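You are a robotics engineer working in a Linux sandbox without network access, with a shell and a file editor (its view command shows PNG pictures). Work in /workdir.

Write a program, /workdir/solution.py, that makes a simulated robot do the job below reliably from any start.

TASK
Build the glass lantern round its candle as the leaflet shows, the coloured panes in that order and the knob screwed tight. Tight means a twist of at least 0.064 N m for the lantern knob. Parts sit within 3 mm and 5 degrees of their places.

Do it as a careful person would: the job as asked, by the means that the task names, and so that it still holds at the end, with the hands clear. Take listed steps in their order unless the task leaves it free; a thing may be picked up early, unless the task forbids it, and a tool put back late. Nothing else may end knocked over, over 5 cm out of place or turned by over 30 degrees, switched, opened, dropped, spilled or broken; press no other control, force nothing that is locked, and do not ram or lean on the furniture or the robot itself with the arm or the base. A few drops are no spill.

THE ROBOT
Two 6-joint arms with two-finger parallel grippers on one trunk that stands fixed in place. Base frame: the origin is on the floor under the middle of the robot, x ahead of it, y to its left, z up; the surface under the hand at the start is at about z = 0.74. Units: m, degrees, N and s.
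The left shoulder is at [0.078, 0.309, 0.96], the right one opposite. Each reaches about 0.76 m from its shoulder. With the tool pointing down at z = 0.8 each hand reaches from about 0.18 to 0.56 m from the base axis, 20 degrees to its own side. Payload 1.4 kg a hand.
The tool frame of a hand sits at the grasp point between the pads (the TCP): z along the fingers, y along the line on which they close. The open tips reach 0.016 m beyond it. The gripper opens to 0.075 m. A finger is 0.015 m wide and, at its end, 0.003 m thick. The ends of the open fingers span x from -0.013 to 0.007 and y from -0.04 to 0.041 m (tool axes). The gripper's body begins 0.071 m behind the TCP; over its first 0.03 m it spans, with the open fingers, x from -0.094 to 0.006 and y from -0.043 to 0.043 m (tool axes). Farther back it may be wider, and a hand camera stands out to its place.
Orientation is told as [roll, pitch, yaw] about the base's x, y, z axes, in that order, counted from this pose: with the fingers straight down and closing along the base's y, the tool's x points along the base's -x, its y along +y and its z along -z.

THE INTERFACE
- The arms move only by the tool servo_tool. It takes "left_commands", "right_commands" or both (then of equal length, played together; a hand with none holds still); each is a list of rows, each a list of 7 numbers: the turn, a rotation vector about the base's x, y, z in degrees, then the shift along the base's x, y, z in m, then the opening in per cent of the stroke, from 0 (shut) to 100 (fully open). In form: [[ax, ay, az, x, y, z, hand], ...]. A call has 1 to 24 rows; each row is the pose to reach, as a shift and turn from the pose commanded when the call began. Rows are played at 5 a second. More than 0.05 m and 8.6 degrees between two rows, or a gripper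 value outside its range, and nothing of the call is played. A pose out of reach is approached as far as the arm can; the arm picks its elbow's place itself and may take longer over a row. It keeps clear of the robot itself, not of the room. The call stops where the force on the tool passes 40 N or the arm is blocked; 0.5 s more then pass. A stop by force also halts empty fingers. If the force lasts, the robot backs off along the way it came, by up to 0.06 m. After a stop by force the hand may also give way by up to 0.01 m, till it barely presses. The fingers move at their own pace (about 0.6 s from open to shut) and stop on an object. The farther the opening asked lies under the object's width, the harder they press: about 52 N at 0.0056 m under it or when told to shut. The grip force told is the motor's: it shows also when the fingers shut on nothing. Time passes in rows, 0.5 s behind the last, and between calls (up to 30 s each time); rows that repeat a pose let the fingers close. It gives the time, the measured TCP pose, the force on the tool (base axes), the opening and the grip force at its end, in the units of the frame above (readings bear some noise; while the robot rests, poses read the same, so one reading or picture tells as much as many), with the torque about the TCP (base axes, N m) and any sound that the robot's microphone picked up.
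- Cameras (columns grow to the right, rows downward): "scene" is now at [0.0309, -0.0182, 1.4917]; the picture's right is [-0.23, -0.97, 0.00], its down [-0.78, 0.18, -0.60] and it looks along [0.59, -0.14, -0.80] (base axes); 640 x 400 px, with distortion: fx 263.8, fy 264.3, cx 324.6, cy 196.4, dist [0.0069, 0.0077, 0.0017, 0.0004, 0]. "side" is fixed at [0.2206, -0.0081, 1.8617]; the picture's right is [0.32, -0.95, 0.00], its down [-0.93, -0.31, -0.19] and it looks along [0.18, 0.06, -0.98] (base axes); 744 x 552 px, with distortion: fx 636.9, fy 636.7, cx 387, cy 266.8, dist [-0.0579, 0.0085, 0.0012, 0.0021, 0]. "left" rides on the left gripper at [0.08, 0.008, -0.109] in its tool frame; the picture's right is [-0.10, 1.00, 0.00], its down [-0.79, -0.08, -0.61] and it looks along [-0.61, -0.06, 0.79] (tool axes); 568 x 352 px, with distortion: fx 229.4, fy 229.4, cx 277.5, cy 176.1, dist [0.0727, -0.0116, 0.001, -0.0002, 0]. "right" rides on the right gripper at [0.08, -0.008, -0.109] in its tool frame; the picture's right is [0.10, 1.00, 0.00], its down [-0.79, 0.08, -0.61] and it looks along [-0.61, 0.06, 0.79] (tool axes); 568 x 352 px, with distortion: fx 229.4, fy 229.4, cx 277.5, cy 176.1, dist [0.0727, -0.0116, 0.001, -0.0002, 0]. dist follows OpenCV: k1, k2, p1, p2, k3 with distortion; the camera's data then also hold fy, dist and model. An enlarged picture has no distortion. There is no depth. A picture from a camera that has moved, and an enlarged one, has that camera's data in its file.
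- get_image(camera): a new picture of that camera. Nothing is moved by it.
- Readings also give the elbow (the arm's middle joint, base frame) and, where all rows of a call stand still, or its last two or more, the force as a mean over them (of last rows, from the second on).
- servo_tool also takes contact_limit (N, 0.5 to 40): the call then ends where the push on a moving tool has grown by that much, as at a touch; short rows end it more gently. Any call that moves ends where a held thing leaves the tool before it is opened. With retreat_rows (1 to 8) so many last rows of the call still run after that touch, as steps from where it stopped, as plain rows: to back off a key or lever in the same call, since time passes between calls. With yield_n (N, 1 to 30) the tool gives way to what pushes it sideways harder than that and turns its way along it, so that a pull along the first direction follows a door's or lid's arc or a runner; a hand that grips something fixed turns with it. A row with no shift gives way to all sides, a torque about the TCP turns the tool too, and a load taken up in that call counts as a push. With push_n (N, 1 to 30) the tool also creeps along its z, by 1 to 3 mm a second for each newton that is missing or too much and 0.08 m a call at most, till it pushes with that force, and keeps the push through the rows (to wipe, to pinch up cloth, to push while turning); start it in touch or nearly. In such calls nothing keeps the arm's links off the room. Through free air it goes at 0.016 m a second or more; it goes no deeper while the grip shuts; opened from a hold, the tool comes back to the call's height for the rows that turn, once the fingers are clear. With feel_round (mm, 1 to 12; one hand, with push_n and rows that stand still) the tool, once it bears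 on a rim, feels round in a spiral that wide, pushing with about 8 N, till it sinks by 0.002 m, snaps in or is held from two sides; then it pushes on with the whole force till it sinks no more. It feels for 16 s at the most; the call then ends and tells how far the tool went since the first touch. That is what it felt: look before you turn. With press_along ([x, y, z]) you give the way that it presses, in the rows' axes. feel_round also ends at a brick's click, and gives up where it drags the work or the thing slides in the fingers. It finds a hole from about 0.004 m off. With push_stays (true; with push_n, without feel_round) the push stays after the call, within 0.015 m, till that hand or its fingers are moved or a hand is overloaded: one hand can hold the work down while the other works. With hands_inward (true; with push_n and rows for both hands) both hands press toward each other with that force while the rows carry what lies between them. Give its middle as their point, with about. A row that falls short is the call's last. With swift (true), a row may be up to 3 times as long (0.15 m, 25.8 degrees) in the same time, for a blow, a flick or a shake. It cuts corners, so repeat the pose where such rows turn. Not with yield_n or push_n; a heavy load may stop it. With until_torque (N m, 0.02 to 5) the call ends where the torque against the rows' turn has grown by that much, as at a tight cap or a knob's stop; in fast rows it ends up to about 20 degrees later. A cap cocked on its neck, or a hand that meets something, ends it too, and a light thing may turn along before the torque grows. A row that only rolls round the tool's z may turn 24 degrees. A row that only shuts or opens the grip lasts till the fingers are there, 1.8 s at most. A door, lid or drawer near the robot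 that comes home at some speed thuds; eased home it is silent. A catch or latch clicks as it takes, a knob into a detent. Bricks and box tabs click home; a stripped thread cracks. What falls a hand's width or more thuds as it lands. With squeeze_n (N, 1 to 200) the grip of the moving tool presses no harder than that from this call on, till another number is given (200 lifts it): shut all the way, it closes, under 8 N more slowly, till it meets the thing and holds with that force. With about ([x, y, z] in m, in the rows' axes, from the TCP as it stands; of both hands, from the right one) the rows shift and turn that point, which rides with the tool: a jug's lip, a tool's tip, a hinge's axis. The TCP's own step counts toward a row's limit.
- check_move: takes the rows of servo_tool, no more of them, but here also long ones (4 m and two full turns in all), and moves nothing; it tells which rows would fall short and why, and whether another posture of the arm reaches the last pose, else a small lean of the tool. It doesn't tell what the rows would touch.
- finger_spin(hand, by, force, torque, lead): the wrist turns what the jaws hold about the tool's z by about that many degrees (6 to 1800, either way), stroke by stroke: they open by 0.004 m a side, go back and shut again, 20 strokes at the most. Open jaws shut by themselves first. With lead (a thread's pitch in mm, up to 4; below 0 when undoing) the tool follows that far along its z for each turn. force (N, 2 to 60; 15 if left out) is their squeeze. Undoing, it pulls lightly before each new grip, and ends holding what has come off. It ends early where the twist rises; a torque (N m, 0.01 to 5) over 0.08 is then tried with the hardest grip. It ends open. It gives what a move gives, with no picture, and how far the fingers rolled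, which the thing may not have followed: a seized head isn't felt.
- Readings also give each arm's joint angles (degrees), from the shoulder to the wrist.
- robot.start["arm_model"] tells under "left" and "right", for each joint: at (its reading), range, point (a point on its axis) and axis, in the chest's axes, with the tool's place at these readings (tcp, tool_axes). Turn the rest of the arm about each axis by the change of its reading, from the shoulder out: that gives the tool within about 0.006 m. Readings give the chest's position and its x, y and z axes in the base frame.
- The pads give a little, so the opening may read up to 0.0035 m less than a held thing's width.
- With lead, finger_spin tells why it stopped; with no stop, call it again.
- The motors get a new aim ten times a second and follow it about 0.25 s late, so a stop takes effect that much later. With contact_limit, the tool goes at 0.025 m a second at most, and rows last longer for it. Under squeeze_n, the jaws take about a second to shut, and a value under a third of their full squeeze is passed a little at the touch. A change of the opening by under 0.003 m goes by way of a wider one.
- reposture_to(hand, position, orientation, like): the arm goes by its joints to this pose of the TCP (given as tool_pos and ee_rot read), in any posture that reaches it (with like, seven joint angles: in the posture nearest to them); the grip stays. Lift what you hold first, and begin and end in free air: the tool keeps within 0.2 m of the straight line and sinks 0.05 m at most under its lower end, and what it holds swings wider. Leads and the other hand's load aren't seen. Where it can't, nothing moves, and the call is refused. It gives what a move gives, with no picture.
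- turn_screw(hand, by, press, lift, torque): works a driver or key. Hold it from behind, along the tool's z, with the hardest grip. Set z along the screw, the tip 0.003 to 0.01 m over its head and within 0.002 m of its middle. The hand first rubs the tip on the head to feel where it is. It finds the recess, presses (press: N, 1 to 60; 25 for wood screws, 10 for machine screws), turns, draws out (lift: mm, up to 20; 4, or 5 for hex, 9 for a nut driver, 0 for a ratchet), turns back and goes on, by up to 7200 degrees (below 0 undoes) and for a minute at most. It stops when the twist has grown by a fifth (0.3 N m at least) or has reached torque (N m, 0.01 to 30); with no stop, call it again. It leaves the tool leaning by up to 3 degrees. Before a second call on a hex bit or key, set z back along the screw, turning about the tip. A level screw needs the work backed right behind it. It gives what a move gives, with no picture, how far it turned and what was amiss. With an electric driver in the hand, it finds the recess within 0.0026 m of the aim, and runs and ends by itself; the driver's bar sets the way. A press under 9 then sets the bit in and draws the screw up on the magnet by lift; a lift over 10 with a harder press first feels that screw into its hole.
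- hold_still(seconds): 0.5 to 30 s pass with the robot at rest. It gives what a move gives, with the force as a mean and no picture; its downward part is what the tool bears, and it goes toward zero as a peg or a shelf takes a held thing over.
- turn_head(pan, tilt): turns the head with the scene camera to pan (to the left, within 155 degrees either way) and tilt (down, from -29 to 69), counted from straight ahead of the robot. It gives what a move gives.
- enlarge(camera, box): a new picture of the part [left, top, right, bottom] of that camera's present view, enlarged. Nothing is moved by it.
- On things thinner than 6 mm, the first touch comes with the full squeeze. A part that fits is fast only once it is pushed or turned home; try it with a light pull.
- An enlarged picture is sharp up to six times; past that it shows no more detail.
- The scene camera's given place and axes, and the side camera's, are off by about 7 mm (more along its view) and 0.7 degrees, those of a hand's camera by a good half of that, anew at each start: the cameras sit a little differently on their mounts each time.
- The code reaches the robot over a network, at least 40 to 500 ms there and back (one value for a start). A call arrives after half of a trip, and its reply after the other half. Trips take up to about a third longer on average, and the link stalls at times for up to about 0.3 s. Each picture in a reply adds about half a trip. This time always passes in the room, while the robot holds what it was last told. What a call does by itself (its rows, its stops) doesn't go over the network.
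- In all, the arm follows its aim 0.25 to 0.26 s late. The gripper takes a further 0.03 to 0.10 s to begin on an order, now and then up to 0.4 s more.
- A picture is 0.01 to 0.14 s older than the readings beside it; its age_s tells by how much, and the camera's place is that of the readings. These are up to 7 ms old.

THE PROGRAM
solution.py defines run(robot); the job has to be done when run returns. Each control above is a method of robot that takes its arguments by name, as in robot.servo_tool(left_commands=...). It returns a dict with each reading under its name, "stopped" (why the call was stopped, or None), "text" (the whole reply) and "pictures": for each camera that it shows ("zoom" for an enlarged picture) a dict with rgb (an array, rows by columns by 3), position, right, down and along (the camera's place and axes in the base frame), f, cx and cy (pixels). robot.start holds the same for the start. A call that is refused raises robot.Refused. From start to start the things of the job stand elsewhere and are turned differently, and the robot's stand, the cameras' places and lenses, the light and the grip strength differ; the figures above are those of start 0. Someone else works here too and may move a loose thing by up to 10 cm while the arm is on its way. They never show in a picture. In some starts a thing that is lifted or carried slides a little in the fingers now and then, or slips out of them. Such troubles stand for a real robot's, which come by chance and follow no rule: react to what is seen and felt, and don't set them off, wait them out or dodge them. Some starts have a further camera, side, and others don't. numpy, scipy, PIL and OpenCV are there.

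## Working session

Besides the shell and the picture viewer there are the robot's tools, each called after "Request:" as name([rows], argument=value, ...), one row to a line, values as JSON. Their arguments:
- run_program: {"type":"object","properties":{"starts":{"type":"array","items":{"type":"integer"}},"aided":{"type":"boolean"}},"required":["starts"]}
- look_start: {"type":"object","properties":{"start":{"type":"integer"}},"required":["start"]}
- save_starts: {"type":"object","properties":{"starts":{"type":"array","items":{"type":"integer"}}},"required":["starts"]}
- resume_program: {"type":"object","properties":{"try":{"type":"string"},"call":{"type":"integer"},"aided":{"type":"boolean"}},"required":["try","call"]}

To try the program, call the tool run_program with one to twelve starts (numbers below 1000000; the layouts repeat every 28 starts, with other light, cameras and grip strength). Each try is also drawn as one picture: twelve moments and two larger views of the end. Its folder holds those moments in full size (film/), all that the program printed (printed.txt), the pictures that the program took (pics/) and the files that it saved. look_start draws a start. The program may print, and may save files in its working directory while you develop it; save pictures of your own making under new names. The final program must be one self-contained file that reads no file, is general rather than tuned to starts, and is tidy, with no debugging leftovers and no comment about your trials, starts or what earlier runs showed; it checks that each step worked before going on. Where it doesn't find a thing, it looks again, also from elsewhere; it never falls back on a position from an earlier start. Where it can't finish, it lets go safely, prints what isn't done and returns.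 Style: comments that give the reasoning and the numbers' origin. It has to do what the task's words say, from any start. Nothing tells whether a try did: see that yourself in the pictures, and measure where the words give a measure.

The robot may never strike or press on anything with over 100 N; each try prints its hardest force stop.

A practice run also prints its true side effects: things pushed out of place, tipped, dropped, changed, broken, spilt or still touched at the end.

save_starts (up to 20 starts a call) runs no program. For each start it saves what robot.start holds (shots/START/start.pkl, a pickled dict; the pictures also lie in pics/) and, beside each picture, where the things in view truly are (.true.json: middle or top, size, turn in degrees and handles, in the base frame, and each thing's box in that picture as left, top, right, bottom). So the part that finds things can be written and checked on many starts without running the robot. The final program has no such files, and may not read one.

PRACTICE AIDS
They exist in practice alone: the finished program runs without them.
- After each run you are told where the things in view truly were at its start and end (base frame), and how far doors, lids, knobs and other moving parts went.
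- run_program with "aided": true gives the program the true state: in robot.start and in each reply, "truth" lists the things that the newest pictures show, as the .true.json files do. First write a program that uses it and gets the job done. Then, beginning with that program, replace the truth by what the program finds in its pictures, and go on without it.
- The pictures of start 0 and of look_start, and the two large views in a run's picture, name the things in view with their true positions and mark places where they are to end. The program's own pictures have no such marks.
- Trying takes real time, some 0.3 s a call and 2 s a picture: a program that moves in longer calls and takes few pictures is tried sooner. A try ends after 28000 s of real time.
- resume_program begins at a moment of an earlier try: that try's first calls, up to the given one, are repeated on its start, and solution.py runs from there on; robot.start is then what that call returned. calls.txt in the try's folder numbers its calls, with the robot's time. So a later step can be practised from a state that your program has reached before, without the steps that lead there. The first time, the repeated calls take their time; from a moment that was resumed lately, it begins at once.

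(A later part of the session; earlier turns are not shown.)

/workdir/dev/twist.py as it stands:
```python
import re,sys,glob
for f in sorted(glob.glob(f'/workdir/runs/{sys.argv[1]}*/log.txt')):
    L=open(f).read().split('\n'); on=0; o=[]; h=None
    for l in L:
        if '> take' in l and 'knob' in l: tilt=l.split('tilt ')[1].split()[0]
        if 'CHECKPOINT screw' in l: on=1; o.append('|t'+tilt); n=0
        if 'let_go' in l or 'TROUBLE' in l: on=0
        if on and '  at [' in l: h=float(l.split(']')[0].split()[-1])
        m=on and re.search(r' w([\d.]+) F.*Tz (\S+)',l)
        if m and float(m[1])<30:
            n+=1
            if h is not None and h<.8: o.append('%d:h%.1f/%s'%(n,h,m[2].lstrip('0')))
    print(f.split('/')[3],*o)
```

Request:
run_program(starts=[13,140,142,145,148,150,151,154,163,166])

```text
start 13: the program ran to its end; ended at 1282 s after 700 calls; force stops 0; side effects: none; picture: runs/036_start13/film.png
truly, at the start (base frame, m): lantern base middle [0.503, 0.103, 0.753], turned -77.0 degrees; grooved post middle [0.37, 0.299, 0.824], turned -94.0 degrees; grooved post middle [0.367, 0.245, 0.824], turned -94.0 degrees; grooved post middle [0.363, 0.192, 0.824], turned -94.0 degrees; grooved post middle [0.359, 0.138, 0.824], turned -94.0 degrees; red glass pane middle [0.576, 0.288, 0.809], turned 9.0 degrees; yellow glass pane middle [0.563, 0.366, 0.809], turned 9.0 degrees; green glass pane middle [0.583, 0.246, 0.809], turned 9.0 degrees; blue glass pane middle [0.57, 0.325, 0.809], turned 9.0 degrees; brass candle cup middle [0.29, 0.205, 0.756], turned 2.0 degrees; cream pillar candle middle [0.304, -0.147, 0.778], turned -98.0 degrees; lantern roof middle [0.478, -0.085, 0.776], turned -2.0 degrees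; lantern knob middle [0.359, -0.007, 0.754], turned -46.0 degrees; post holder middle [0.365, 0.219, 0.752], turned -94.0 degrees; pane holder middle [0.573, 0.306, 0.754], turned -81.0 degrees; pink face cloth middle [0.38, -0.388, 0.757], its own corners [[0.374, -0.298, 0.743], [0.342, -0.413, 0.743], [0.45, -0.417, 0.753], [0.472, -0.301, 0.743]], 42% lying open
truly, at the end (base frame, m): lantern base middle [0.495, 0.104, 0.753], turned -65.0 degrees; grooved post middle [0.422, 0.132, 0.826], turned -65.0 degrees; grooved post middle [0.568, 0.077, 0.826], turned 25.0 degrees; grooved post middle [0.523, 0.177, 0.826], turned -65.0 degrees; grooved post middle [0.468, 0.031, 0.826], turned -155.0 degrees; red glass pane middle [0.546, 0.127, 0.827], turned -66.0 degrees; yellow glass pane middle [0.473, 0.154, 0.827], turned 24.0 degrees; green glass pane middle [0.445, 0.082, 0.827], turned -66.0 degrees; blue glass pane middle [0.518, 0.054, 0.827], turned 24.0 degrees; brass candle cup middle [0.496, 0.103, 0.766], turned 93.0 degrees; cream pillar candle middle [0.496, 0.104, 0.793], turned -87.0 degrees; lantern roof middle [0.495, 0.104, 0.928], turned -66.0 degrees; lantern knob middle [0.495, 0.104, 0.969], turned 29.0 degrees; purple votive candle middle [0.324, -0.54, 0.774], turned -90.0 degrees; purple votive candle middle [0.324, -0.615, 0.774], turned -90.0 degrees; pink face cloth middle [0.38, -0.388, 0.757], its own corners [[0.374, -0.298, 0.743], [0.342, -0.413, 0.743], [0.45, -0.417, 0.753], [0.472, -0.301, 0.743]], 42% lying open
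The lantern is built and its knob is tight.

start 140: the program ran to its end; ended at 1348 s after 728 calls; force stops 0; side effects: none; picture: runs/036_start140/film.png
truly, at the start (base frame, m): lantern base middle [0.542, -0.06, 0.753], turned -97.0 degrees; grooved post middle [0.377, 0.224, 0.824], turned -99.0 degrees; grooved post middle [0.368, 0.17, 0.824], turned -99.0 degrees; grooved post middle [0.36, 0.117, 0.824], turned -99.0 degrees; grooved post middle [0.351, 0.064, 0.824], turned -99.0 degrees; red glass pane middle [0.558, 0.123, 0.809], turned 4.0 degrees; yellow glass pane middle [0.553, 0.203, 0.809], turned 4.0 degrees; green glass pane middle [0.561, 0.081, 0.809], turned 4.0 degrees; blue glass pane middle [0.556, 0.161, 0.809], turned 4.0 degrees; brass candle cup middle [0.352, -0.295, 0.756], turned 34.0 degrees; cream pillar candle middle [0.4, -0.121, 0.778], turned 85.0 degrees; lantern roof middle [0.505, -0.306, 0.776], turned -71.0 degrees; lantern knob middle [0.449, -0.185, 0.754], turned 88.0 degrees; red centring cap middle [0.524, 0.55, 0.747], turned -90.0 degrees; blue centring cap middle [0.524, 0.635, 0.747], turned -90.0 degrees; post holder middle [0.364, 0.144, 0.752], turned -99.0 degrees
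truly, at the end (base frame, m): lantern base middle [0.376, -0.051, 0.753], turned -92.0 degrees; grooved post middle [0.319, -0.104, 0.826], turned 178.0 degrees; grooved post middle [0.323, 0.006, 0.826], turned 178.0 degrees; grooved post middle [0.433, 0.002, 0.826], turned -92.0 degrees; grooved post middle [0.429, -0.108, 0.826], turned 178.0 degrees; red glass pane middle [0.379, 0.004, 0.827], turned -2.0 degrees; yellow glass pane middle [0.321, -0.048, 0.827], turned -93.0 degrees; green glass pane middle [0.374, -0.106, 0.827], turned -3.0 degrees; blue glass pane middle [0.431, -0.053, 0.827], turned -92.0 degrees; brass candle cup middle [0.375, -0.051, 0.766], turned 75.0 degrees; cream pillar candle middle [0.375, -0.05, 0.793], turned 102.0 degrees; lantern roof middle [0.376, -0.051, 0.928], turned -93.0 degrees; lantern knob middle [0.376, -0.051, 0.969], turned 160.0 degrees; pink face cloth middle [0.43, -0.589, 0.757], its own corners [[0.424, -0.498, 0.743], [0.391, -0.613, 0.743], [0.5, -0.617, 0.753], [0.522, -0.501, 0.743]], 42% lying open; purple votive candle middle [0.374, -0.74, 0.774], turned -90.0 degrees; purple votive candle middle [0.374, -0.815, 0.774], turned -90.0 degrees
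The lantern is built and its knob is tight.

start 142: the program ran to its end; ended at 1502 s after 743 calls; force stops 0; side effects: none; picture: runs/036_start142/film.png
truly, at the start (base frame, m): lantern base middle [0.544, 0.037, 0.753], turned -9.0 degrees; grooved post middle [0.345, 0.352, 0.824], turned -86.0 degrees; grooved post middle [0.348, 0.298, 0.824], turned -86.0 degrees; grooved post middle [0.352, 0.244, 0.824], turned -86.0 degrees; grooved post middle [0.355, 0.19, 0.824], turned -86.0 degrees; red glass pane middle [0.603, 0.263, 0.809], turned 38.0 degrees; yellow glass pane middle [0.554, 0.327, 0.809], turned 38.0 degrees; green glass pane middle [0.629, 0.23, 0.809], turned 38.0 degrees; blue glass pane middle [0.58, 0.293, 0.809], turned 38.0 degrees; brass candle cup middle [0.384, -0.154, 0.756], turned -13.0 degrees; cream pillar candle middle [0.395, 0.058, 0.778], turned -21.0 degrees; lantern roof middle [0.584, -0.167, 0.776], turned 100.0 degrees; lantern knob middle [0.451, -0.145, 0.754], turned -30.0 degrees; post holder middle [0.35, 0.271, 0.752], turned -86.0 degrees; pink face cloth middle [0.43, -0.438, 0.757], its own corners [[0.424, -0.348, 0.743], [0.392, -0.463, 0.743], [0.5, -0.467, 0.753], [0.522, -0.351, 0.743]], 42% lying open; red centring cap middle [0.524, 0.7, 0.747], turned -90.0 degrees
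truly, at the end (base frame, m): lantern base middle [0.488, 0.041, 0.753], turned 13.0 degrees; grooved post middle [0.422, 0.082, 0.826], turned -167.0 degrees; grooved post middle [0.529, 0.107, 0.826], turned -77.0 degrees; grooved post middle [0.447, -0.025, 0.826], turned -167.0 degrees; grooved post middle [0.554, 0.0, 0.826], turned -167.0 degrees; red glass pane middle [0.501, -0.013, 0.827], turned 13.0 degrees; yellow glass pane middle [0.542, 0.052, 0.827], turned -78.0 degrees; green glass pane middle [0.476, 0.094, 0.827], turned 12.0 degrees; blue glass pane middle [0.435, 0.028, 0.827], turned -77.0 degrees; brass candle cup middle [0.489, 0.042, 0.766], turned 7.0 degrees; cream pillar candle middle [0.489, 0.042, 0.793], turned -1.0 degrees; lantern roof middle [0.488, 0.041, 0.928], turned 102.0 degrees; lantern knob middle [0.488, 0.041, 0.969], turned 19.0 degrees; purple votive candle middle [0.374, -0.59, 0.774], turned -90.0 degrees; purple votive candle middle [0.374, -0.665, 0.774], turned -90.0 degrees; pink face cloth middle [0.43, -0.438, 0.757], its own corners [[0.424, -0.348, 0.743], [0.392, -0.463, 0.743], [0.5, -0.467, 0.753], [0.522, -0.351, 0.743]], 42% lying open
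The lantern is built and its knob is tight.

start 145: the program ran to its end; ended at 1536 s after 730 calls; force stops 0; side effects: none; picture: runs/036_start145/film.png
truly, at the start (base frame, m): lantern base middle [0.419, -0.072, 0.753], turned -166.0 degrees; grooved post middle [0.343, 0.259, 0.824], turned -105.0 degrees; grooved post middle [0.329, 0.207, 0.824], turned -105.0 degrees; grooved post middle [0.315, 0.155, 0.824], turned -105.0 degrees; grooved post middle [0.301, 0.103, 0.824], turned -105.0 degrees; red glass pane middle [0.475, 0.12, 0.809], turned -15.0 degrees; yellow glass pane middle [0.495, 0.197, 0.809], turned -15.0 degrees; green glass pane middle [0.464, 0.079, 0.809], turned -15.0 degrees; blue glass pane middle [0.485, 0.156, 0.809], turned -15.0 degrees; brass candle cup middle [0.264, -0.23, 0.756], turned 85.0 degrees; cream pillar candle middle [0.407, -0.257, 0.778], turned -24.0 degrees; lantern roof middle [0.537, -0.308, 0.776], turned -11.0 degrees; lantern knob middle [0.34, -0.281, 0.754], turned 9.0 degrees; red centring cap middle [0.424, 0.6, 0.747], turned -90.0 degrees; post holder middle [0.322, 0.181, 0.752], turned -105.0 degrees; green centring cap middle [0.504, 0.6, 0.747], turned -90.0 degrees
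truly, at the end (base frame, m): lantern base middle [0.354, -0.034, 0.753], turned 170.0 degrees; grooved post middle [0.418, 0.01, 0.826], turned -100.0 degrees; grooved post middle [0.31, 0.03, 0.826], turned -100.0 degrees; grooved post middle [0.29, -0.078, 0.826], turned -101.0 degrees; grooved post middle [0.398, -0.098, 0.826], turned 169.0 degrees; red glass pane middle [0.3, -0.024, 0.827], turned -101.0 degrees; yellow glass pane middle [0.344, -0.088, 0.827], turned -11.0 degrees; green glass pane middle [0.408, -0.044, 0.827], turned 79.0 degrees; blue glass pane middle [0.365, 0.02, 0.827], turned -11.0 degrees; brass candle cup middle [0.354, -0.034, 0.766], turned 58.0 degrees; cream pillar candle middle [0.354, -0.033, 0.793], turned 14.0 degrees; lantern roof middle [0.354, -0.034, 0.928], turned 78.0 degrees; lantern knob middle [0.354, -0.034, 0.969], turned 67.0 degrees; pink face cloth middle [0.33, -0.539, 0.757], its own corners [[0.324, -0.448, 0.743], [0.291, -0.563, 0.743], [0.4, -0.567, 0.753], [0.422, -0.451, 0.743]], 42% lying open; purple votive candle middle [0.274, -0.69, 0.774], turned -90.0 degrees; purple votive candle middle [0.274, -0.765, 0.774], turned -90.0 degrees
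At the cup: the right arm fell short.
The lantern is built and its knob is tight.

start 148: the program ran to its end; ended at 1397 s after 756 calls; force stops 0; side effects: none; picture: runs/036_start148/film.png
truly, at the start (base frame, m): lantern base middle [0.586, -0.139, 0.753], turned 107.0 degrees; grooved post middle [0.356, 0.194, 0.824], turned -74.0 degrees; grooved post middle [0.371, 0.142, 0.824], turned -74.0 degrees; grooved post middle [0.386, 0.09, 0.824], turned -74.0 degrees; grooved post middle [0.4, 0.038, 0.824], turned -74.0 degrees; red glass pane middle [0.575, 0.092, 0.809], turned 30.0 degrees; yellow glass pane middle [0.535, 0.161, 0.809], turned 30.0 degrees; green glass pane middle [0.596, 0.056, 0.809], turned 30.0 degrees; blue glass pane middle [0.556, 0.125, 0.809], turned 30.0 degrees; brass candle cup middle [0.364, -0.253, 0.756], turned 52.0 degrees; cream pillar candle middle [0.421, -0.099, 0.778], turned -101.0 degrees; lantern roof middle [0.59, -0.328, 0.776], turned 86.0 degrees; lantern knob middle [0.411, -0.354, 0.754], turned 132.0 degrees; post holder middle [0.378, 0.116, 0.752], turned -74.0 degrees; pane holder middle [0.565, 0.109, 0.754], turned -60.0 degrees; pink face cloth middle [0.43, -0.588, 0.757], its own corners [[0.425, -0.498, 0.743], [0.392, -0.613, 0.743], [0.501, -0.617, 0.753], [0.522, -0.501, 0.743]], 42% lying open
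truly, at the end (base frame, m): lantern base middle [0.399, -0.115, 0.753], turned 71.0 degrees; grooved post middle [0.365, -0.045, 0.826], turned -109.0 degrees; grooved post middle [0.328, -0.149, 0.826], turned 161.0 degrees; grooved post middle [0.469, -0.082, 0.826], turned -109.0 degrees; grooved post middle [0.432, -0.186, 0.826], turned -109.0 degrees; red glass pane middle [0.418, -0.064, 0.827], turned -20.0 degrees; yellow glass pane middle [0.347, -0.096, 0.827], turned -110.0 degrees; green glass pane middle [0.38, -0.167, 0.827], turned -20.0 degrees; blue glass pane middle [0.451, -0.134, 0.827], turned 70.0 degrees; brass candle cup middle [0.398, -0.116, 0.766], turned 37.0 degrees; cream pillar candle middle [0.399, -0.115, 0.793], turned -110.0 degrees; lantern roof middle [0.399, -0.115, 0.928], turned 160.0 degrees; lantern knob middle [0.399, -0.115, 0.969], turned -133.0 degrees; pink face cloth middle [0.43, -0.588, 0.757], its own corners [[0.425, -0.498, 0.743], [0.392, -0.613, 0.743], [0.501, -0.617, 0.753], [0.522, -0.501, 0.743]], 42% lying open; purple votive candle middle [0.374, -0.74, 0.774], turned -90.0 degrees; purple votive candle middle [0.374, -0.815, 0.774], turned -90.0 degrees
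The lantern is built and its knob is tight.

start 150: the program ran to its end; ended at 1706 s after 807 calls; force stops 0; side effects: none; picture: runs/036_start150/film.png
truly, at the start (base frame, m): lantern base middle [0.546, 0.054, 0.753], turned 63.0 degrees; grooved post middle [0.389, 0.251, 0.824], turned -94.0 degrees; grooved post middle [0.385, 0.198, 0.824], turned -94.0 degrees; grooved post middle [0.381, 0.144, 0.824], turned -94.0 degrees; grooved post middle [0.377, 0.09, 0.824], turned -94.0 degrees; red glass pane middle [0.614, 0.26, 0.809], turned -18.0 degrees; yellow glass pane middle [0.638, 0.335, 0.809], turned -18.0 degrees; green glass pane middle [0.601, 0.22, 0.809], turned -18.0 degrees; blue glass pane middle [0.625, 0.296, 0.809], turned -18.0 degrees; brass candle cup middle [0.376, -0.214, 0.756], turned -29.0 degrees; cream pillar candle middle [0.403, 0.006, 0.778], turned -107.0 degrees; lantern roof middle [0.532, -0.16, 0.776], turned 67.0 degrees; lantern knob middle [0.343, -0.079, 0.754], turned 144.0 degrees; post holder middle [0.383, 0.171, 0.752], turned -94.0 degrees; pane holder middle [0.62, 0.278, 0.754], turned -108.0 degrees; pink face cloth middle [0.43, -0.438, 0.757], its own corners [[0.424, -0.348, 0.743], [0.392, -0.463, 0.743], [0.5, -0.467, 0.753], [0.522, -0.351, 0.743]], 42% lying open
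truly, at the end (base frame, m): lantern base middle [0.517, 0.089, 0.753], turned 109.0 degrees; grooved post middle [0.551, 0.159, 0.826], turned -71.0 degrees; grooved post middle [0.447, 0.123, 0.826], turned -71.0 degrees; grooved post middle [0.482, 0.019, 0.826], turned -161.0 degrees; grooved post middle [0.587, 0.055, 0.826], turned -161.0 degrees; red glass pane middle [0.535, 0.037, 0.827], turned 18.0 degrees; yellow glass pane middle [0.569, 0.106, 0.827], turned -72.0 degrees; green glass pane middle [0.499, 0.141, 0.827], turned 18.0 degrees; blue glass pane middle [0.465, 0.071, 0.827], turned -72.0 degrees; brass candle cup middle [0.517, 0.089, 0.766], turned -6.0 degrees; cream pillar candle middle [0.518, 0.088, 0.793], turned -147.0 degrees; lantern roof middle [0.517, 0.089, 0.928], turned 108.0 degrees; lantern knob middle [0.517, 0.089, 0.969], turned -137.0 degrees; purple votive candle middle [0.374, -0.59, 0.774], turned -90.0 degrees; purple votive candle middle [0.374, -0.665, 0.774], turned -90.0 degrees; pink face cloth middle [0.43, -0.438, 0.757], its own corners [[0.424, -0.348, 0.743], [0.392, -0.463, 0.743], [0.5, -0.467, 0.753], [0.522, -0.351, 0.743]], 42% lying open
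The lantern is built and its knob is tight.

start 151: the program ran to its end; ended at 1429 s after 772 calls; force stops 0; side effects: none; picture: runs/036_start151/film.png
truly, at the start (base frame, m): lantern base middle [0.509, -0.104, 0.753], turned -36.0 degrees; grooved post middle [0.315, 0.199, 0.824], turned -81.0 degrees; grooved post middle [0.324, 0.146, 0.824], turned -81.0 degrees; grooved post middle [0.332, 0.093, 0.824], turned -81.0 degrees; grooved post middle [0.341, 0.039, 0.824], turned -81.0 degrees; red glass pane middle [0.538, 0.108, 0.809], turned -24.0 degrees; yellow glass pane middle [0.571, 0.18, 0.809], turned -24.0 degrees; green glass pane middle [0.521, 0.069, 0.809], turned -24.0 degrees; blue glass pane middle [0.554, 0.142, 0.809], turned -24.0 degrees; brass candle cup middle [0.342, -0.316, 0.756], turned -34.0 degrees; cream pillar candle middle [0.344, -0.092, 0.778], turned 48.0 degrees; lantern roof middle [0.5, -0.328, 0.776], turned -66.0 degrees; lantern knob middle [0.344, -0.193, 0.754], turned -34.0 degrees; red centring cap middle [0.474, 0.6, 0.747], turned -90.0 degrees; post holder middle [0.328, 0.119, 0.752], turned -81.0 degrees; pink face cloth middle [0.38, -0.539, 0.757], its own corners [[0.374, -0.448, 0.743], [0.341, -0.563, 0.743], [0.45, -0.567, 0.753], [0.472, -0.451, 0.743]], 42% lying open
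truly, at the end (base frame, m): lantern base middle [0.362, -0.086, 0.753], turned -7.0 degrees; grooved post middle [0.3, -0.134, 0.826], turned -97.0 degrees; grooved post middle [0.314, -0.025, 0.826], turned -97.0 degrees; grooved post middle [0.423, -0.039, 0.826], turned 173.0 degrees; grooved post middle [0.409, -0.148, 0.826], turned -97.0 degrees; red glass pane middle [0.369, -0.032, 0.827], turned -8.0 degrees; yellow glass pane middle [0.307, -0.08, 0.827], turned -98.0 degrees; green glass pane middle [0.355, -0.141, 0.827], turned -8.0 degrees; blue glass pane middle [0.416, -0.094, 0.827], turned -98.0 degrees; brass candle cup middle [0.361, -0.087, 0.766], turned 2.0 degrees; cream pillar candle middle [0.362, -0.087, 0.793], turned 54.0 degrees; lantern roof middle [0.362, -0.086, 0.928], turned -98.0 degrees; lantern knob middle [0.362, -0.086, 0.969], turned 4.0 degrees; purple votive candle middle [0.324, -0.69, 0.774], turned -90.0 degrees; pink face cloth middle [0.38, -0.539, 0.757], its own corners [[0.374, -0.448, 0.743], [0.341, -0.563, 0.743], [0.45, -0.567, 0.753], [0.472, -0.451, 0.743]], 42% lying open; purple votive candle middle [0.324, -0.765, 0.774], turned -90.0 degrees
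The lantern is built and its knob is tight.

start 154: the program ran to its end; ended at 1352 s after 786 calls; force stops 0; side effects: none; picture: runs/036_start154/film.png
truly, at the start (base frame, m): lantern base middle [0.561, -0.029, 0.753], turned -168.0 degrees; grooved post middle [0.396, 0.265, 0.824], turned -89.0 degrees; grooved post middle [0.397, 0.211, 0.824], turned -89.0 degrees; grooved post middle [0.398, 0.157, 0.824], turned -89.0 degrees; grooved post middle [0.399, 0.103, 0.824], turned -89.0 degrees; red glass pane middle [0.53, 0.183, 0.809], turned 10.0 degrees; yellow glass pane middle [0.516, 0.262, 0.809], turned 10.0 degrees; green glass pane middle [0.538, 0.142, 0.809], turned 10.0 degrees; blue glass pane middle [0.524, 0.22, 0.809], turned 10.0 degrees; brass candle cup middle [0.346, 0.029, 0.756], turned -151.0 degrees; cream pillar candle middle [0.372, -0.04, 0.778], turned 96.0 degrees; lantern roof middle [0.449, -0.232, 0.776], turned 118.0 degrees; lantern knob middle [0.295, -0.167, 0.754], turned 15.0 degrees; red centring cap middle [0.474, 0.6, 0.747], turned -90.0 degrees; post holder middle [0.398, 0.184, 0.752], turned -89.0 degrees; blue centring cap middle [0.474, 0.685, 0.747], turned -90.0 degrees
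truly, at the end (base frame, m): lantern base middle [0.353, -0.007, 0.753], turned -180.0 degrees; grooved post middle [0.407, -0.062, 0.826], turned -90.0 degrees; grooved post middle [0.408, 0.048, 0.826], turned -90.0 degrees; grooved post middle [0.297, -0.062, 0.826], turned -180.0 degrees; grooved post middle [0.298, 0.048, 0.826], turned -180.0 degrees; red glass pane middle [0.354, 0.048, 0.827], turned -1.0 degrees; yellow glass pane middle [0.298, -0.007, 0.827], turned -90.0 degrees; green glass pane middle [0.353, -0.062, 0.827], turned -1.0 degrees; blue glass pane middle [0.408, -0.007, 0.827], turned -91.0 degrees; brass candle cup middle [0.352, -0.008, 0.766], turned 175.0 degrees; cream pillar candle middle [0.353, -0.007, 0.793], turned 102.0 degrees; lantern roof middle [0.353, -0.007, 0.928], turned 89.0 degrees; lantern knob middle [0.353, -0.007, 0.969], turned 34.0 degrees; purple votive candle middle [0.324, -0.69, 0.774], turned -90.0 degrees; pink face cloth middle [0.38, -0.539, 0.757], its own corners [[0.374, -0.448, 0.743], [0.341, -0.563, 0.743], [0.45, -0.567, 0.753], [0.472, -0.451, 0.743]], 42% lying open; purple votive candle middle [0.324, -0.765, 0.774], turned -90.0 degrees
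At the cup: the cup is not where it was.
The lantern is built and its knob is tight.

start 163: the program ran to its end; ended at 1525 s after 875 calls; force stops 0; side effects: none; picture: runs/036_start163/film.png
truly, at the start (base frame, m): lantern base middle [0.528, 0.056, 0.753], turned -7.0 degrees; grooved post middle [0.387, 0.213, 0.824], turned -85.0 degrees; grooved post middle [0.392, 0.159, 0.824], turned -85.0 degrees; grooved post middle [0.397, 0.105, 0.824], turned -85.0 degrees; grooved post middle [0.402, 0.051, 0.824], turned -85.0 degrees; red glass pane middle [0.54, 0.226, 0.809], turned 6.0 degrees; yellow glass pane middle [0.532, 0.306, 0.809], turned 6.0 degrees; green glass pane middle [0.545, 0.184, 0.809], turned 6.0 degrees; blue glass pane middle [0.536, 0.264, 0.809], turned 6.0 degrees; brass candle cup middle [0.605, -0.101, 0.756], turned 124.0 degrees; cream pillar candle middle [0.395, -0.212, 0.778], turned -125.0 degrees; lantern roof middle [0.541, -0.257, 0.776], turned 41.0 degrees; lantern knob middle [0.371, -0.084, 0.754], turned 49.0 degrees; post holder middle [0.394, 0.132, 0.752], turned -85.0 degrees; pane holder middle [0.538, 0.245, 0.754], turned -84.0 degrees
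truly, at the end (base frame, m): lantern base middle [0.35, -0.066, 0.753], turned -14.0 degrees; grooved post middle [0.283, -0.106, 0.826], turned 166.0 degrees; grooved post middle [0.31, 0.001, 0.826], turned 166.0 degrees; grooved post middle [0.417, -0.026, 0.826], turned -104.0 degrees; grooved post middle [0.39, -0.133, 0.826], turned -105.0 degrees; red glass pane middle [0.364, -0.013, 0.827], turned -15.0 degrees; yellow glass pane middle [0.297, -0.052, 0.827], turned -105.0 degrees; green glass pane middle [0.336, -0.119, 0.827], turned -15.0 degrees; blue glass pane middle [0.403, -0.08, 0.827], turned -105.0 degrees; brass candle cup middle [0.348, -0.066, 0.766], turned 150.0 degrees; cream pillar candle middle [0.349, -0.066, 0.793], turned -95.0 degrees; lantern roof middle [0.35, -0.066, 0.928], turned 75.0 degrees; lantern knob middle [0.35, -0.066, 0.969], turned 92.0 degrees; purple votive candle middle [0.324, -0.64, 0.774], turned -90.0 degrees; pink face cloth middle [0.38, -0.488, 0.757], its own corners [[0.374, -0.398, 0.743], [0.342, -0.513, 0.743], [0.45, -0.517, 0.753], [0.472, -0.401, 0.743]], 42% lying open; purple votive candle middle [0.324, -0.715, 0.774], turned -90.0 degrees
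The lantern is built and its knob is tight.

start 166: the program ran to its end; ended at 1360 s after 680 calls; force stops 0; side effects: none; picture: runs/036_start166/film.png
truly, at the start (base frame, m): lantern base middle [0.428, 0.098, 0.753], turned 90.0 degrees; grooved post middle [0.383, 0.379, 0.824], turned -75.0 degrees; grooved post middle [0.397, 0.327, 0.824], turned -75.0 degrees; grooved post middle [0.411, 0.274, 0.824], turned -75.0 degrees; grooved post middle [0.424, 0.222, 0.824], turned -75.0 degrees; red glass pane middle [0.551, 0.304, 0.809], turned -3.0 degrees; yellow glass pane middle [0.555, 0.384, 0.809], turned -3.0 degrees; green glass pane middle [0.549, 0.262, 0.809], turned -3.0 degrees; blue glass pane middle [0.553, 0.342, 0.809], turned -3.0 degrees; brass candle cup middle [0.341, -0.031, 0.756], turned -147.0 degrees; cream pillar candle middle [0.305, 0.197, 0.778], turned 171.0 degrees; lantern roof middle [0.575, -0.105, 0.776], turned 11.0 degrees; lantern knob middle [0.553, 0.028, 0.754], turned 138.0 degrees; post holder middle [0.404, 0.3, 0.752], turned -75.0 degrees; pane holder middle [0.552, 0.323, 0.754], turned -93.0 degrees; pink face cloth middle [0.38, -0.389, 0.757], its own corners [[0.374, -0.298, 0.743], [0.341, -0.413, 0.743], [0.45, -0.417, 0.753], [0.472, -0.301, 0.743]], 42% lying open
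truly, at the end (base frame, m): lantern base middle [0.343, 0.085, 0.753], turned 90.0 degrees; grooved post middle [0.288, 0.141, 0.826], turned -90.0 degrees; grooved post middle [0.397, 0.03, 0.826], turned -90.0 degrees; grooved post middle [0.398, 0.14, 0.826], turned 180.0 degrees; grooved post middle [0.287, 0.031, 0.826], turned -90.0 degrees; red glass pane middle [0.344, 0.14, 0.827], turned -1.0 degrees; yellow glass pane middle [0.288, 0.086, 0.827], turned -91.0 degrees; green glass pane middle [0.343, 0.03, 0.827], turned -1.0 degrees; blue glass pane middle [0.398, 0.084, 0.827], turned -91.0 degrees; brass candle cup middle [0.342, 0.085, 0.766], turned -126.0 degrees; cream pillar candle middle [0.341, 0.086, 0.793], turned -163.0 degrees; lantern roof middle [0.343, 0.085, 0.927], turned 89.0 degrees; lantern knob middle [0.343, 0.085, 0.969], turned -151.0 degrees; purple votive candle middle [0.324, -0.54, 0.774], turned -90.0 degrees; purple votive candle middle [0.324, -0.615, 0.774], turned -90.0 degrees; pink face cloth middle [0.38, -0.389, 0.757], its own corners [[0.374, -0.298, 0.743], [0.341, -0.413, 0.743], [0.45, -0.417, 0.753], [0.472, -0.301, 0.743]], 42% lying open
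The lantern is built and its knob is tight.
```

```bash
cd /workdir; cp -r src /tmp/src_036; python3 dev/twist.py 036 | cut -c1-250; for r in runs/036*; do echo "$r $(grep -c peck $r/log.txt) pecks; $(tail -1 $r/log.txt)"; grep -E "TROUBLE|ROBOT" $r/log.txt | cut -c1-260; done
```

```text
036_start13 |t45 22:h0.5/.0 23:h0.3/.09 24:h0.0/.22 25:h-0.0/.35
036_start140 |t45 16:h0.4/.05 22:h0.5/.03 23:h0.2/.27 24:h0.2/.29
036_start142 |t45 22:h0.6/.02 23:h0.3/.03 24:h0.1/.23 25:h0.0/.32
036_start145 |t30 20:h0.7/.04 21:h0.4/.12 22:h0.1/.34 23:h0.2/.34
036_start148 |t30 21:h0.6/.05 22:h0.4/.09 23:h0.1/.48 24:h0.1/.4
036_start150 |t45 22:h0.6/.03 23:h0.3/.02 24:h0.0/.08 25:h-0.1/.21 26:h-0.1/.18
036_start151 |t45 24:h0.5/.01 25:h0.3/.25 26:h0.1/.31
036_start154 |t45 22:h0.7/.02 23:h0.5/.03 24:h0.2/.21 25:h0.1/.27
036_start163 |t30 20:h0.5/.1 21:h0.2/.18 22:h0.1/.22
036_start166 |t40 20:h0.7/.02 21:h0.5/.0 22:h0.2/.07 23:h-0.1/.41 24:h-0.1/.43
runs/036_start13 13 pecks; 700 t1282 END cpu 108
runs/036_start140 12 pecks; 728 t1348 END cpu 99
runs/036_start142 12 pecks; 743 t1502 END cpu 90
runs/036_start145 16 pecks; 730 t1536 END cpu 114
65 t129    ROBOT servo_tool None right hand out of reach, approached as far as the arm can: row 3 (row 3: the arm would meet the robot's body; short by 0.004 m and 1.0 degrees) / right joints allow a turn about the tool's z of: [60.0, 0.0]
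65 t129 TROUBLE in shift_base : the right arm fell short
runs/036_start148 12 pecks; 756 t1397 END cpu 96
runs/036_start150 16 pecks; 807 t1706 END cpu 96
runs/036_start151 12 pecks; 772 t1429 END cpu 121
runs/036_start154 12 pecks; 786 t1352 END cpu 131
141 t231 TROUBLE in fit_part cup : the cup is not where it was
runs/036_start163 15 pecks; 875 t1525 END cpu 118
runs/036_start166 12 pecks; 680 t1360 END cpu 84
```

View /workdir/runs/036_start163/film.png

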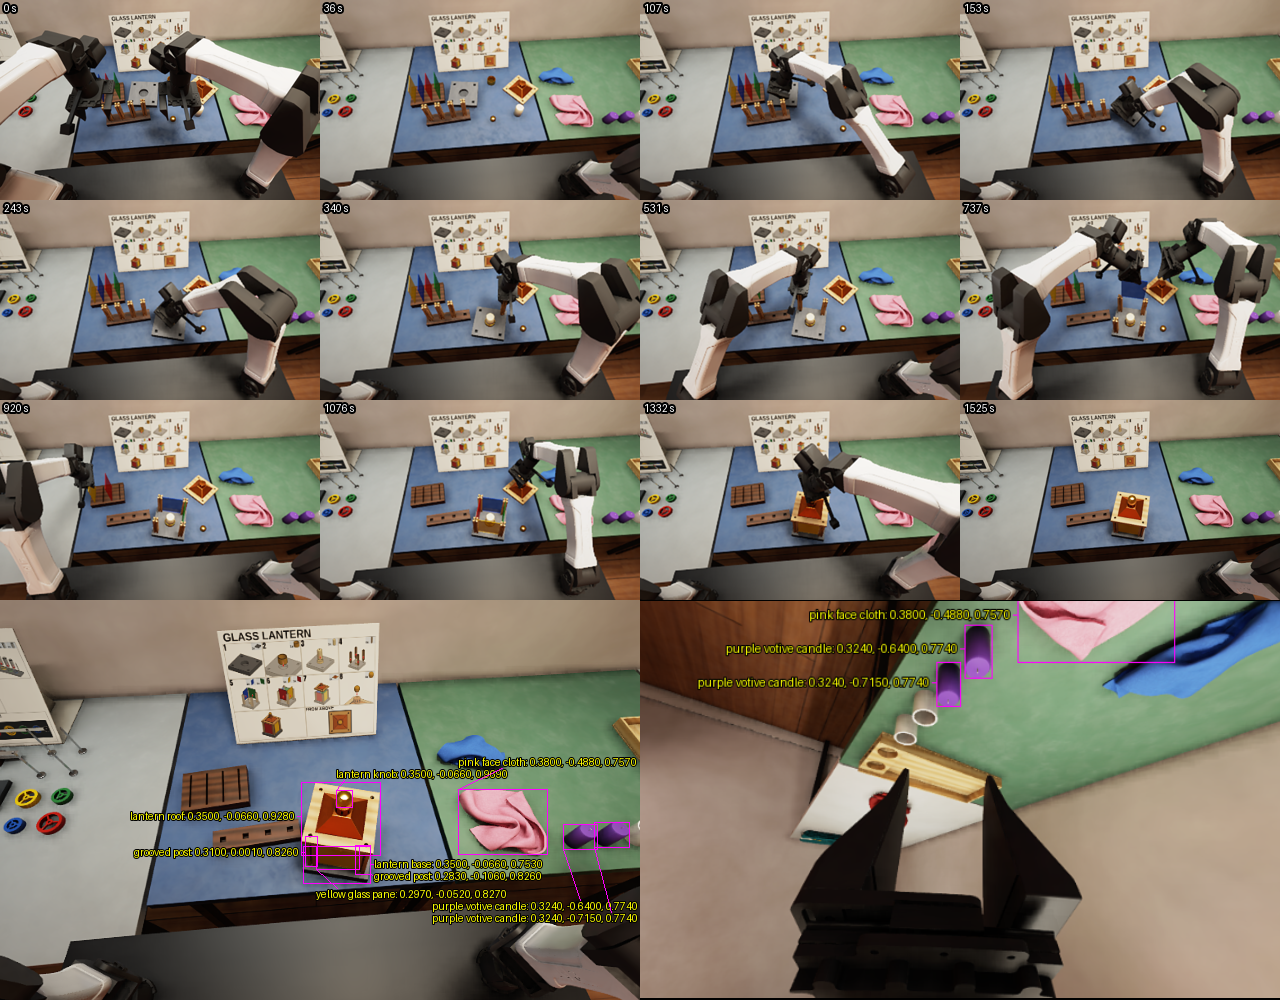

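```bash
cd /workdir; for r in runs/02[4-9]* runs/03[0-2]* runs/036*; do [ -f $r/log.txt ] && grep -E "TROUBLE" $r/log.txt | cut -c1-140 | head -3 | sed "s|^|${r#runs/} |"; done; ls -d runs/02[4-9]* runs/03[0-2]* runs/036* | wc -l; cat src/10_geometry.py
```

```text
024_start12 214 t343 TROUBLE in fit_part post 3 : something has been moved
024_start12 819 t1457 TROUBLE in screw left knob : the left arm stopped in row 21 (left hand): the held thing left the tool; the commanded pose is now t
024_start14 83 t155 TROUBLE in shift_base : the base is not where it was
024_start14 238 t380 TROUBLE in fit_part post 4 : the post 4 is not where it was
024_start14 249 t401 TROUBLE in fit_part post 4 : the post 4 is not where it was
024_start23 688 t1545 TROUBLE in fit_part yellow pane : the yellow pane does not sit right
024_start33 61 t101 TROUBLE in shift_base : the right arm fell short
024_start33 64 t105 TROUBLE in let_go right base : the right arm fell short
024_start33 77 t130 TROUBLE in fit_part cup : the cup is not where it was
024_start36 146 t231 TROUBLE in fit_part candle : something has been moved
024_start38 585 t1008 TROUBLE in fit_part roof : the right arm stopped in row 9 (right hand): the held thing left the tool; the commanded pose is now th
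024_start39 495 t890 TROUBLE in fit_part yellow pane : the yellow pane does not sit right
024_start39 804 t1542 TROUBLE in fit_part knob : the knob does not sit right
024_start39 813 t1555 TROUBLE in fit_part knob : neither hand can take the knob to its place
024_start58 495 t964 TROUBLE in fit_part red pane : neither hand can take the red pane to its place
024_start58 506 t989 TROUBLE in fit_part red pane : neither hand can take the red pane to its place
024_start58 509 t989 TROUBLE in fit_part red pane : neither hand can take the red pane to its place
028_start2 850 t1643 TROUBLE in screw left knob : the knob does not get tight
028_start23 347 t685 TROUBLE in enter right cup : the cup does not go in
028_start23 769 t1600 TROUBLE in lower left blue pane : the blue pane jams
028_start39 397 t721 TROUBLE in lower left blue pane : the blue pane jams
028_start39 661 t1197 TROUBLE in fit_part knob : the right arm stopped in row 11 (right hand): the held thing left the tool; the commanded pose is now t
029_start113 112 t174 TROUBLE in fit_part candle : something has been moved
029_start116 126 t235 TROUBLE in fit_part candle : the right arm stopped in row 12 (right hand): the held thing left the tool; the commanded pose is now 
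029_start118 68 t108 TROUBLE in shift_base : the right arm stopped in row 6 (right hand): the held thing left the tool; the commanded pose is now the mea
029_start121 545 t896 TROUBLE in fit_part knob : the knob is not where it was
029_start125 137 t247 TROUBLE in fit_part post 2 : something has been moved
029_start125 566 t946 TROUBLE in screw left knob : the roof has come off its pins
029_start128 493 t919 TROUBLE in fit_part yellow pane : the yellow pane does not sit right
029_start128 508 t948 TROUBLE in fit_part yellow pane : the yellow pane is not where it was
029_start128 524 t978 TROUBLE in fit_part yellow pane : the yellow pane is not where it was
032_start129 573 t919 TROUBLE in enter left knob : the left arm stopped in row 12 (left hand): the held thing left the tool; the commanded pose is now th
032_start129 610 t979 TROUBLE in enter left knob : the roof has come off its pins
032_start129 619 t1008 TROUBLE in put_down left knob : the knob has left the fingers
032_start139 117 t198 TROUBLE in enter right candle : the right arm stopped in row 9 (right hand): the held thing left the tool; the commanded pose is no
032_start139 533 t899 TROUBLE in fit_part knob : the knob is not where it was
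036_start145 65 t129 TROUBLE in shift_base : the right arm fell short
036_start154 141 t231 TROUBLE in fit_part cup : the cup is not where it was
51


# ---------------------------------------------------------------- geometry

MM = 1e-3
DEG = np.pi / 180
UP = np.array([0.0, 0.0, 1.0])
TABLE = 0.74    # defines height; what the real one differs by counts as the arms' error
norm = np.linalg.norm
inv = np.linalg.inv


def best_of(options):
    return max(options, key=lambda option: option[0])


def turn(vector):
    return cv2.Rodrigues(np.asarray(vector, float))[0]


def turn_vector(matrix):
    return Rotation.from_matrix(matrix).as_rotvec()


def pose(R=np.eye(3), p=(0, 0, 0)):
    T = np.eye(4)
    T[:3, :3], T[:3, 3] = R, p
    return T


def placed(x, y, z, yaw=0.0):
    return pose(turn(UP * yaw), (x, y, z))


def shifted(T, by):
    return pose(p=by) @ T


def heading(T):
    return np.arctan2(T[1, 0], T[0, 0])


def apply(T, points):
    return np.asarray(points, float) @ T[:3, :3].T + T[:3, 3]


def carried(frames, points):
    """apply() for many frames at once; columns past the third are kept as they are."""
    out = np.empty(frames.shape[:-2] + points.shape)
    out[..., :3] = points[:, :3] @ np.swapaxes(frames[..., :3, :3], -1, -2) + frames[..., None, :3, 3]
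    out[..., 3:] = points[:, 3:]
    return out


def from_twist(d):
    return pose(turn(d[:3]), d[3:])


def to_twist(T):
    return np.r_[turn_vector(T[:3, :3]), T[:3, 3]]


def spread(degrees, mm):
    """Standard deviations of a pose: three turns, then three shifts."""
    return np.r_[np.ones(3) * degrees * DEG, np.ones(3) * mm * MM]


# ---------------------------------------------------------------- arm kinematics
# Lengths and ranges are those of robot.start["arm_model"], restated for the
# posture with the upper arm upright, the forearm level and the tool down.

SIDE = {"left": 1, "right": -1}
JOINT_AXES = (2, 1, 1, 1, 0, 2)
JOINT_OFFSETS = np.array([[0, 0, 0], [0.02, 0, 0], [0, 0, 0.264], [0.245, 0, 0.06],
                          [0, 0, -0.074], [0, 0, 0]])
TOOL_DOWN = np.diag([-1.0, 1.0, -1.0])
WRIST_TO_TCP = pose(TOOL_DOWN, (-0.044, 0, -0.1663))
ELBOW_STRAIGHT = -np.arctan2(JOINT_OFFSETS[3, 0], JOINT_OFFSETS[3, 2])
# Less than the full range: the hand keeps off its own pedestal, and the elbow stays bent.
JOINT_MIN = np.array([-148, -38, -72, -178, -88, -118]) * DEG
JOINT_MAX = np.array([148, 118, 85, -2, 88, 118]) * DEG


def shoulder(hand):
    return np.array([0.06, 0.3 * SIDE[hand], 0.96])


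def link_frames(hand, q):
    """Frames of the six links and of the tool, for one posture or many."""
    q = np.asarray(q)
    T, frames = pose(p=shoulder(hand)), []
    for j, axis in enumerate(JOINT_AXES):
        a, b = (axis + 1) % 3, (axis + 2) % 3
        step = np.empty(q.shape[:-1] + (4, 4))
        step[...] = pose(p=JOINT_OFFSETS[j])
        step[..., a, a] = step[..., b, b] = np.cos(q[..., j])
        step[..., b, a] = np.sin(q[..., j])
        step[..., a, b] = -step[..., b, a]
        T = T @ step
        frames.append(T)
    return frames + [T @ WRIST_TO_TCP]


def forward(hand, q):
    return link_frames(hand, q)[-1]


def inverse(hand, T):
    """Elbow-up joint angles for one tool pose or many; NaN where it is too far."""
    W = T @ inv(WRIST_TO_TCP)
    x, y, z = np.moveaxis(W[..., :3, 3] - shoulder(hand), -1, 0)
    q1 = np.arctan2(y, x)
    c, s = np.cos(q1)[..., None], np.sin(q1)[..., None]
    outward = c * W[..., 0, :3] + s * W[..., 1, :3]
    across = c * W[..., 1, :3] - s * W[..., 0, :3]
    pitch = np.arctan2(outward[..., 2], W[..., 2, 2])
    q5 = -np.arcsin(np.clip(across[..., 2], -1, 1))
    q6 = np.arctan2(across[..., 0], across[..., 1])
    lead, upper, fore, drop = norm(JOINT_OFFSETS[1:5], axis=1)
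    out, up = np.hypot(x, y) - lead + drop * np.sin(pitch), z + drop * np.cos(pitch)
    cosine = (out ** 2 + up ** 2 - upper ** 2 - fore ** 2) / (2 * upper * fore)
    bend = np.arccos(np.where(np.abs(cosine) < 1, cosine, np.nan))
    q2 = np.arctan2(out, up) - np.arctan2(fore * np.sin(bend), upper + fore * np.cos(bend))
    q3 = bend + ELBOW_STRAIGHT
    return np.stack([q1, q2, q3, pitch - q2 - q3, q5, q6], -1)


def joint_room(q):
    """How far the nearest joint is from its end. A nearly straight elbow turns much for
    little reach, so for it each 5 mm of reach to spare, after the first, count as 3 degrees."""
    bend = np.maximum(q[..., 2] - ELBOW_STRAIGHT, 0)
    spare = norm(JOINT_OFFSETS[2:4], axis=1).sum() * (1 - np.cos(bend / 2))
    room = np.minimum(np.minimum(q - JOINT_MIN, JOINT_MAX - q).min(-1), (spare / (5 * MM) - 1) * 3 * DEG)
    return np.nan_to_num(room, nan=-1.0)


def jacobian(hand, q, point):
    """Turn and shift of a point that rides with the tool, per radian of each joint."""
    frames = link_frames(hand, q)
    axes = np.array([F[:3, k] for F, k in zip(frames, JOINT_AXES)])
    levers = apply(frames[-1], point) - np.array([F[:3, 3] for F in frames[:6]])
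    return np.r_[axes.T, np.cross(axes, levers).T]


def levers(hand, q, point):
    """The torque on each joint per newton of weight at a point that rides with the tool."""
    frames = link_frames(hand, q)
    centre = (frames[-1] @ np.r_[point, 1])[..., :3]
    return np.stack([-np.cross(F[..., :3, k], centre - F[..., :3, 3])[..., 2]
                     for F, k in zip(frames, JOINT_AXES)], -1)


def read_pose(reply, hand):
    R = Rotation.from_euler("xyz", reply[hand + "_ee_rot"], degrees=True).as_matrix()
    return pose(R @ TOOL_DOWN, reply[hand + "_tool_pos"])


def read_joints(reply, hand):
    """The joint readings, sharpened by the tool's: 0.1 degree is nearly 1 mm there."""
    a, s = reply[hand + "_joint angles"], SIDE[hand]
    q = np.array([-s * a[0], a[1], a[3] - 90, a[4] - 90, s * (a[5] - 90), s * a[6]]) * DEG
    T, told = forward(hand, q), read_pose(reply, hand)
    gap = np.r_[turn_vector(told[:3, :3] @ T[:3, :3].T), told[:3, 3] - T[:3, 3]]
    weight = 0.04 * DEG / spread(0.04, 0.06)
    J = jacobian(hand, q, (0, 0, 0)) * weight[:, None]
    return q + np.linalg.solve(J.T @ J + np.eye(6), J.T @ (gap * weight))


def camera_pose(picture):
    U, _, V = np.linalg.svd(np.c_[picture["right"], picture["down"], picture["along"]])
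    return pose(U @ V, picture["position"])
```

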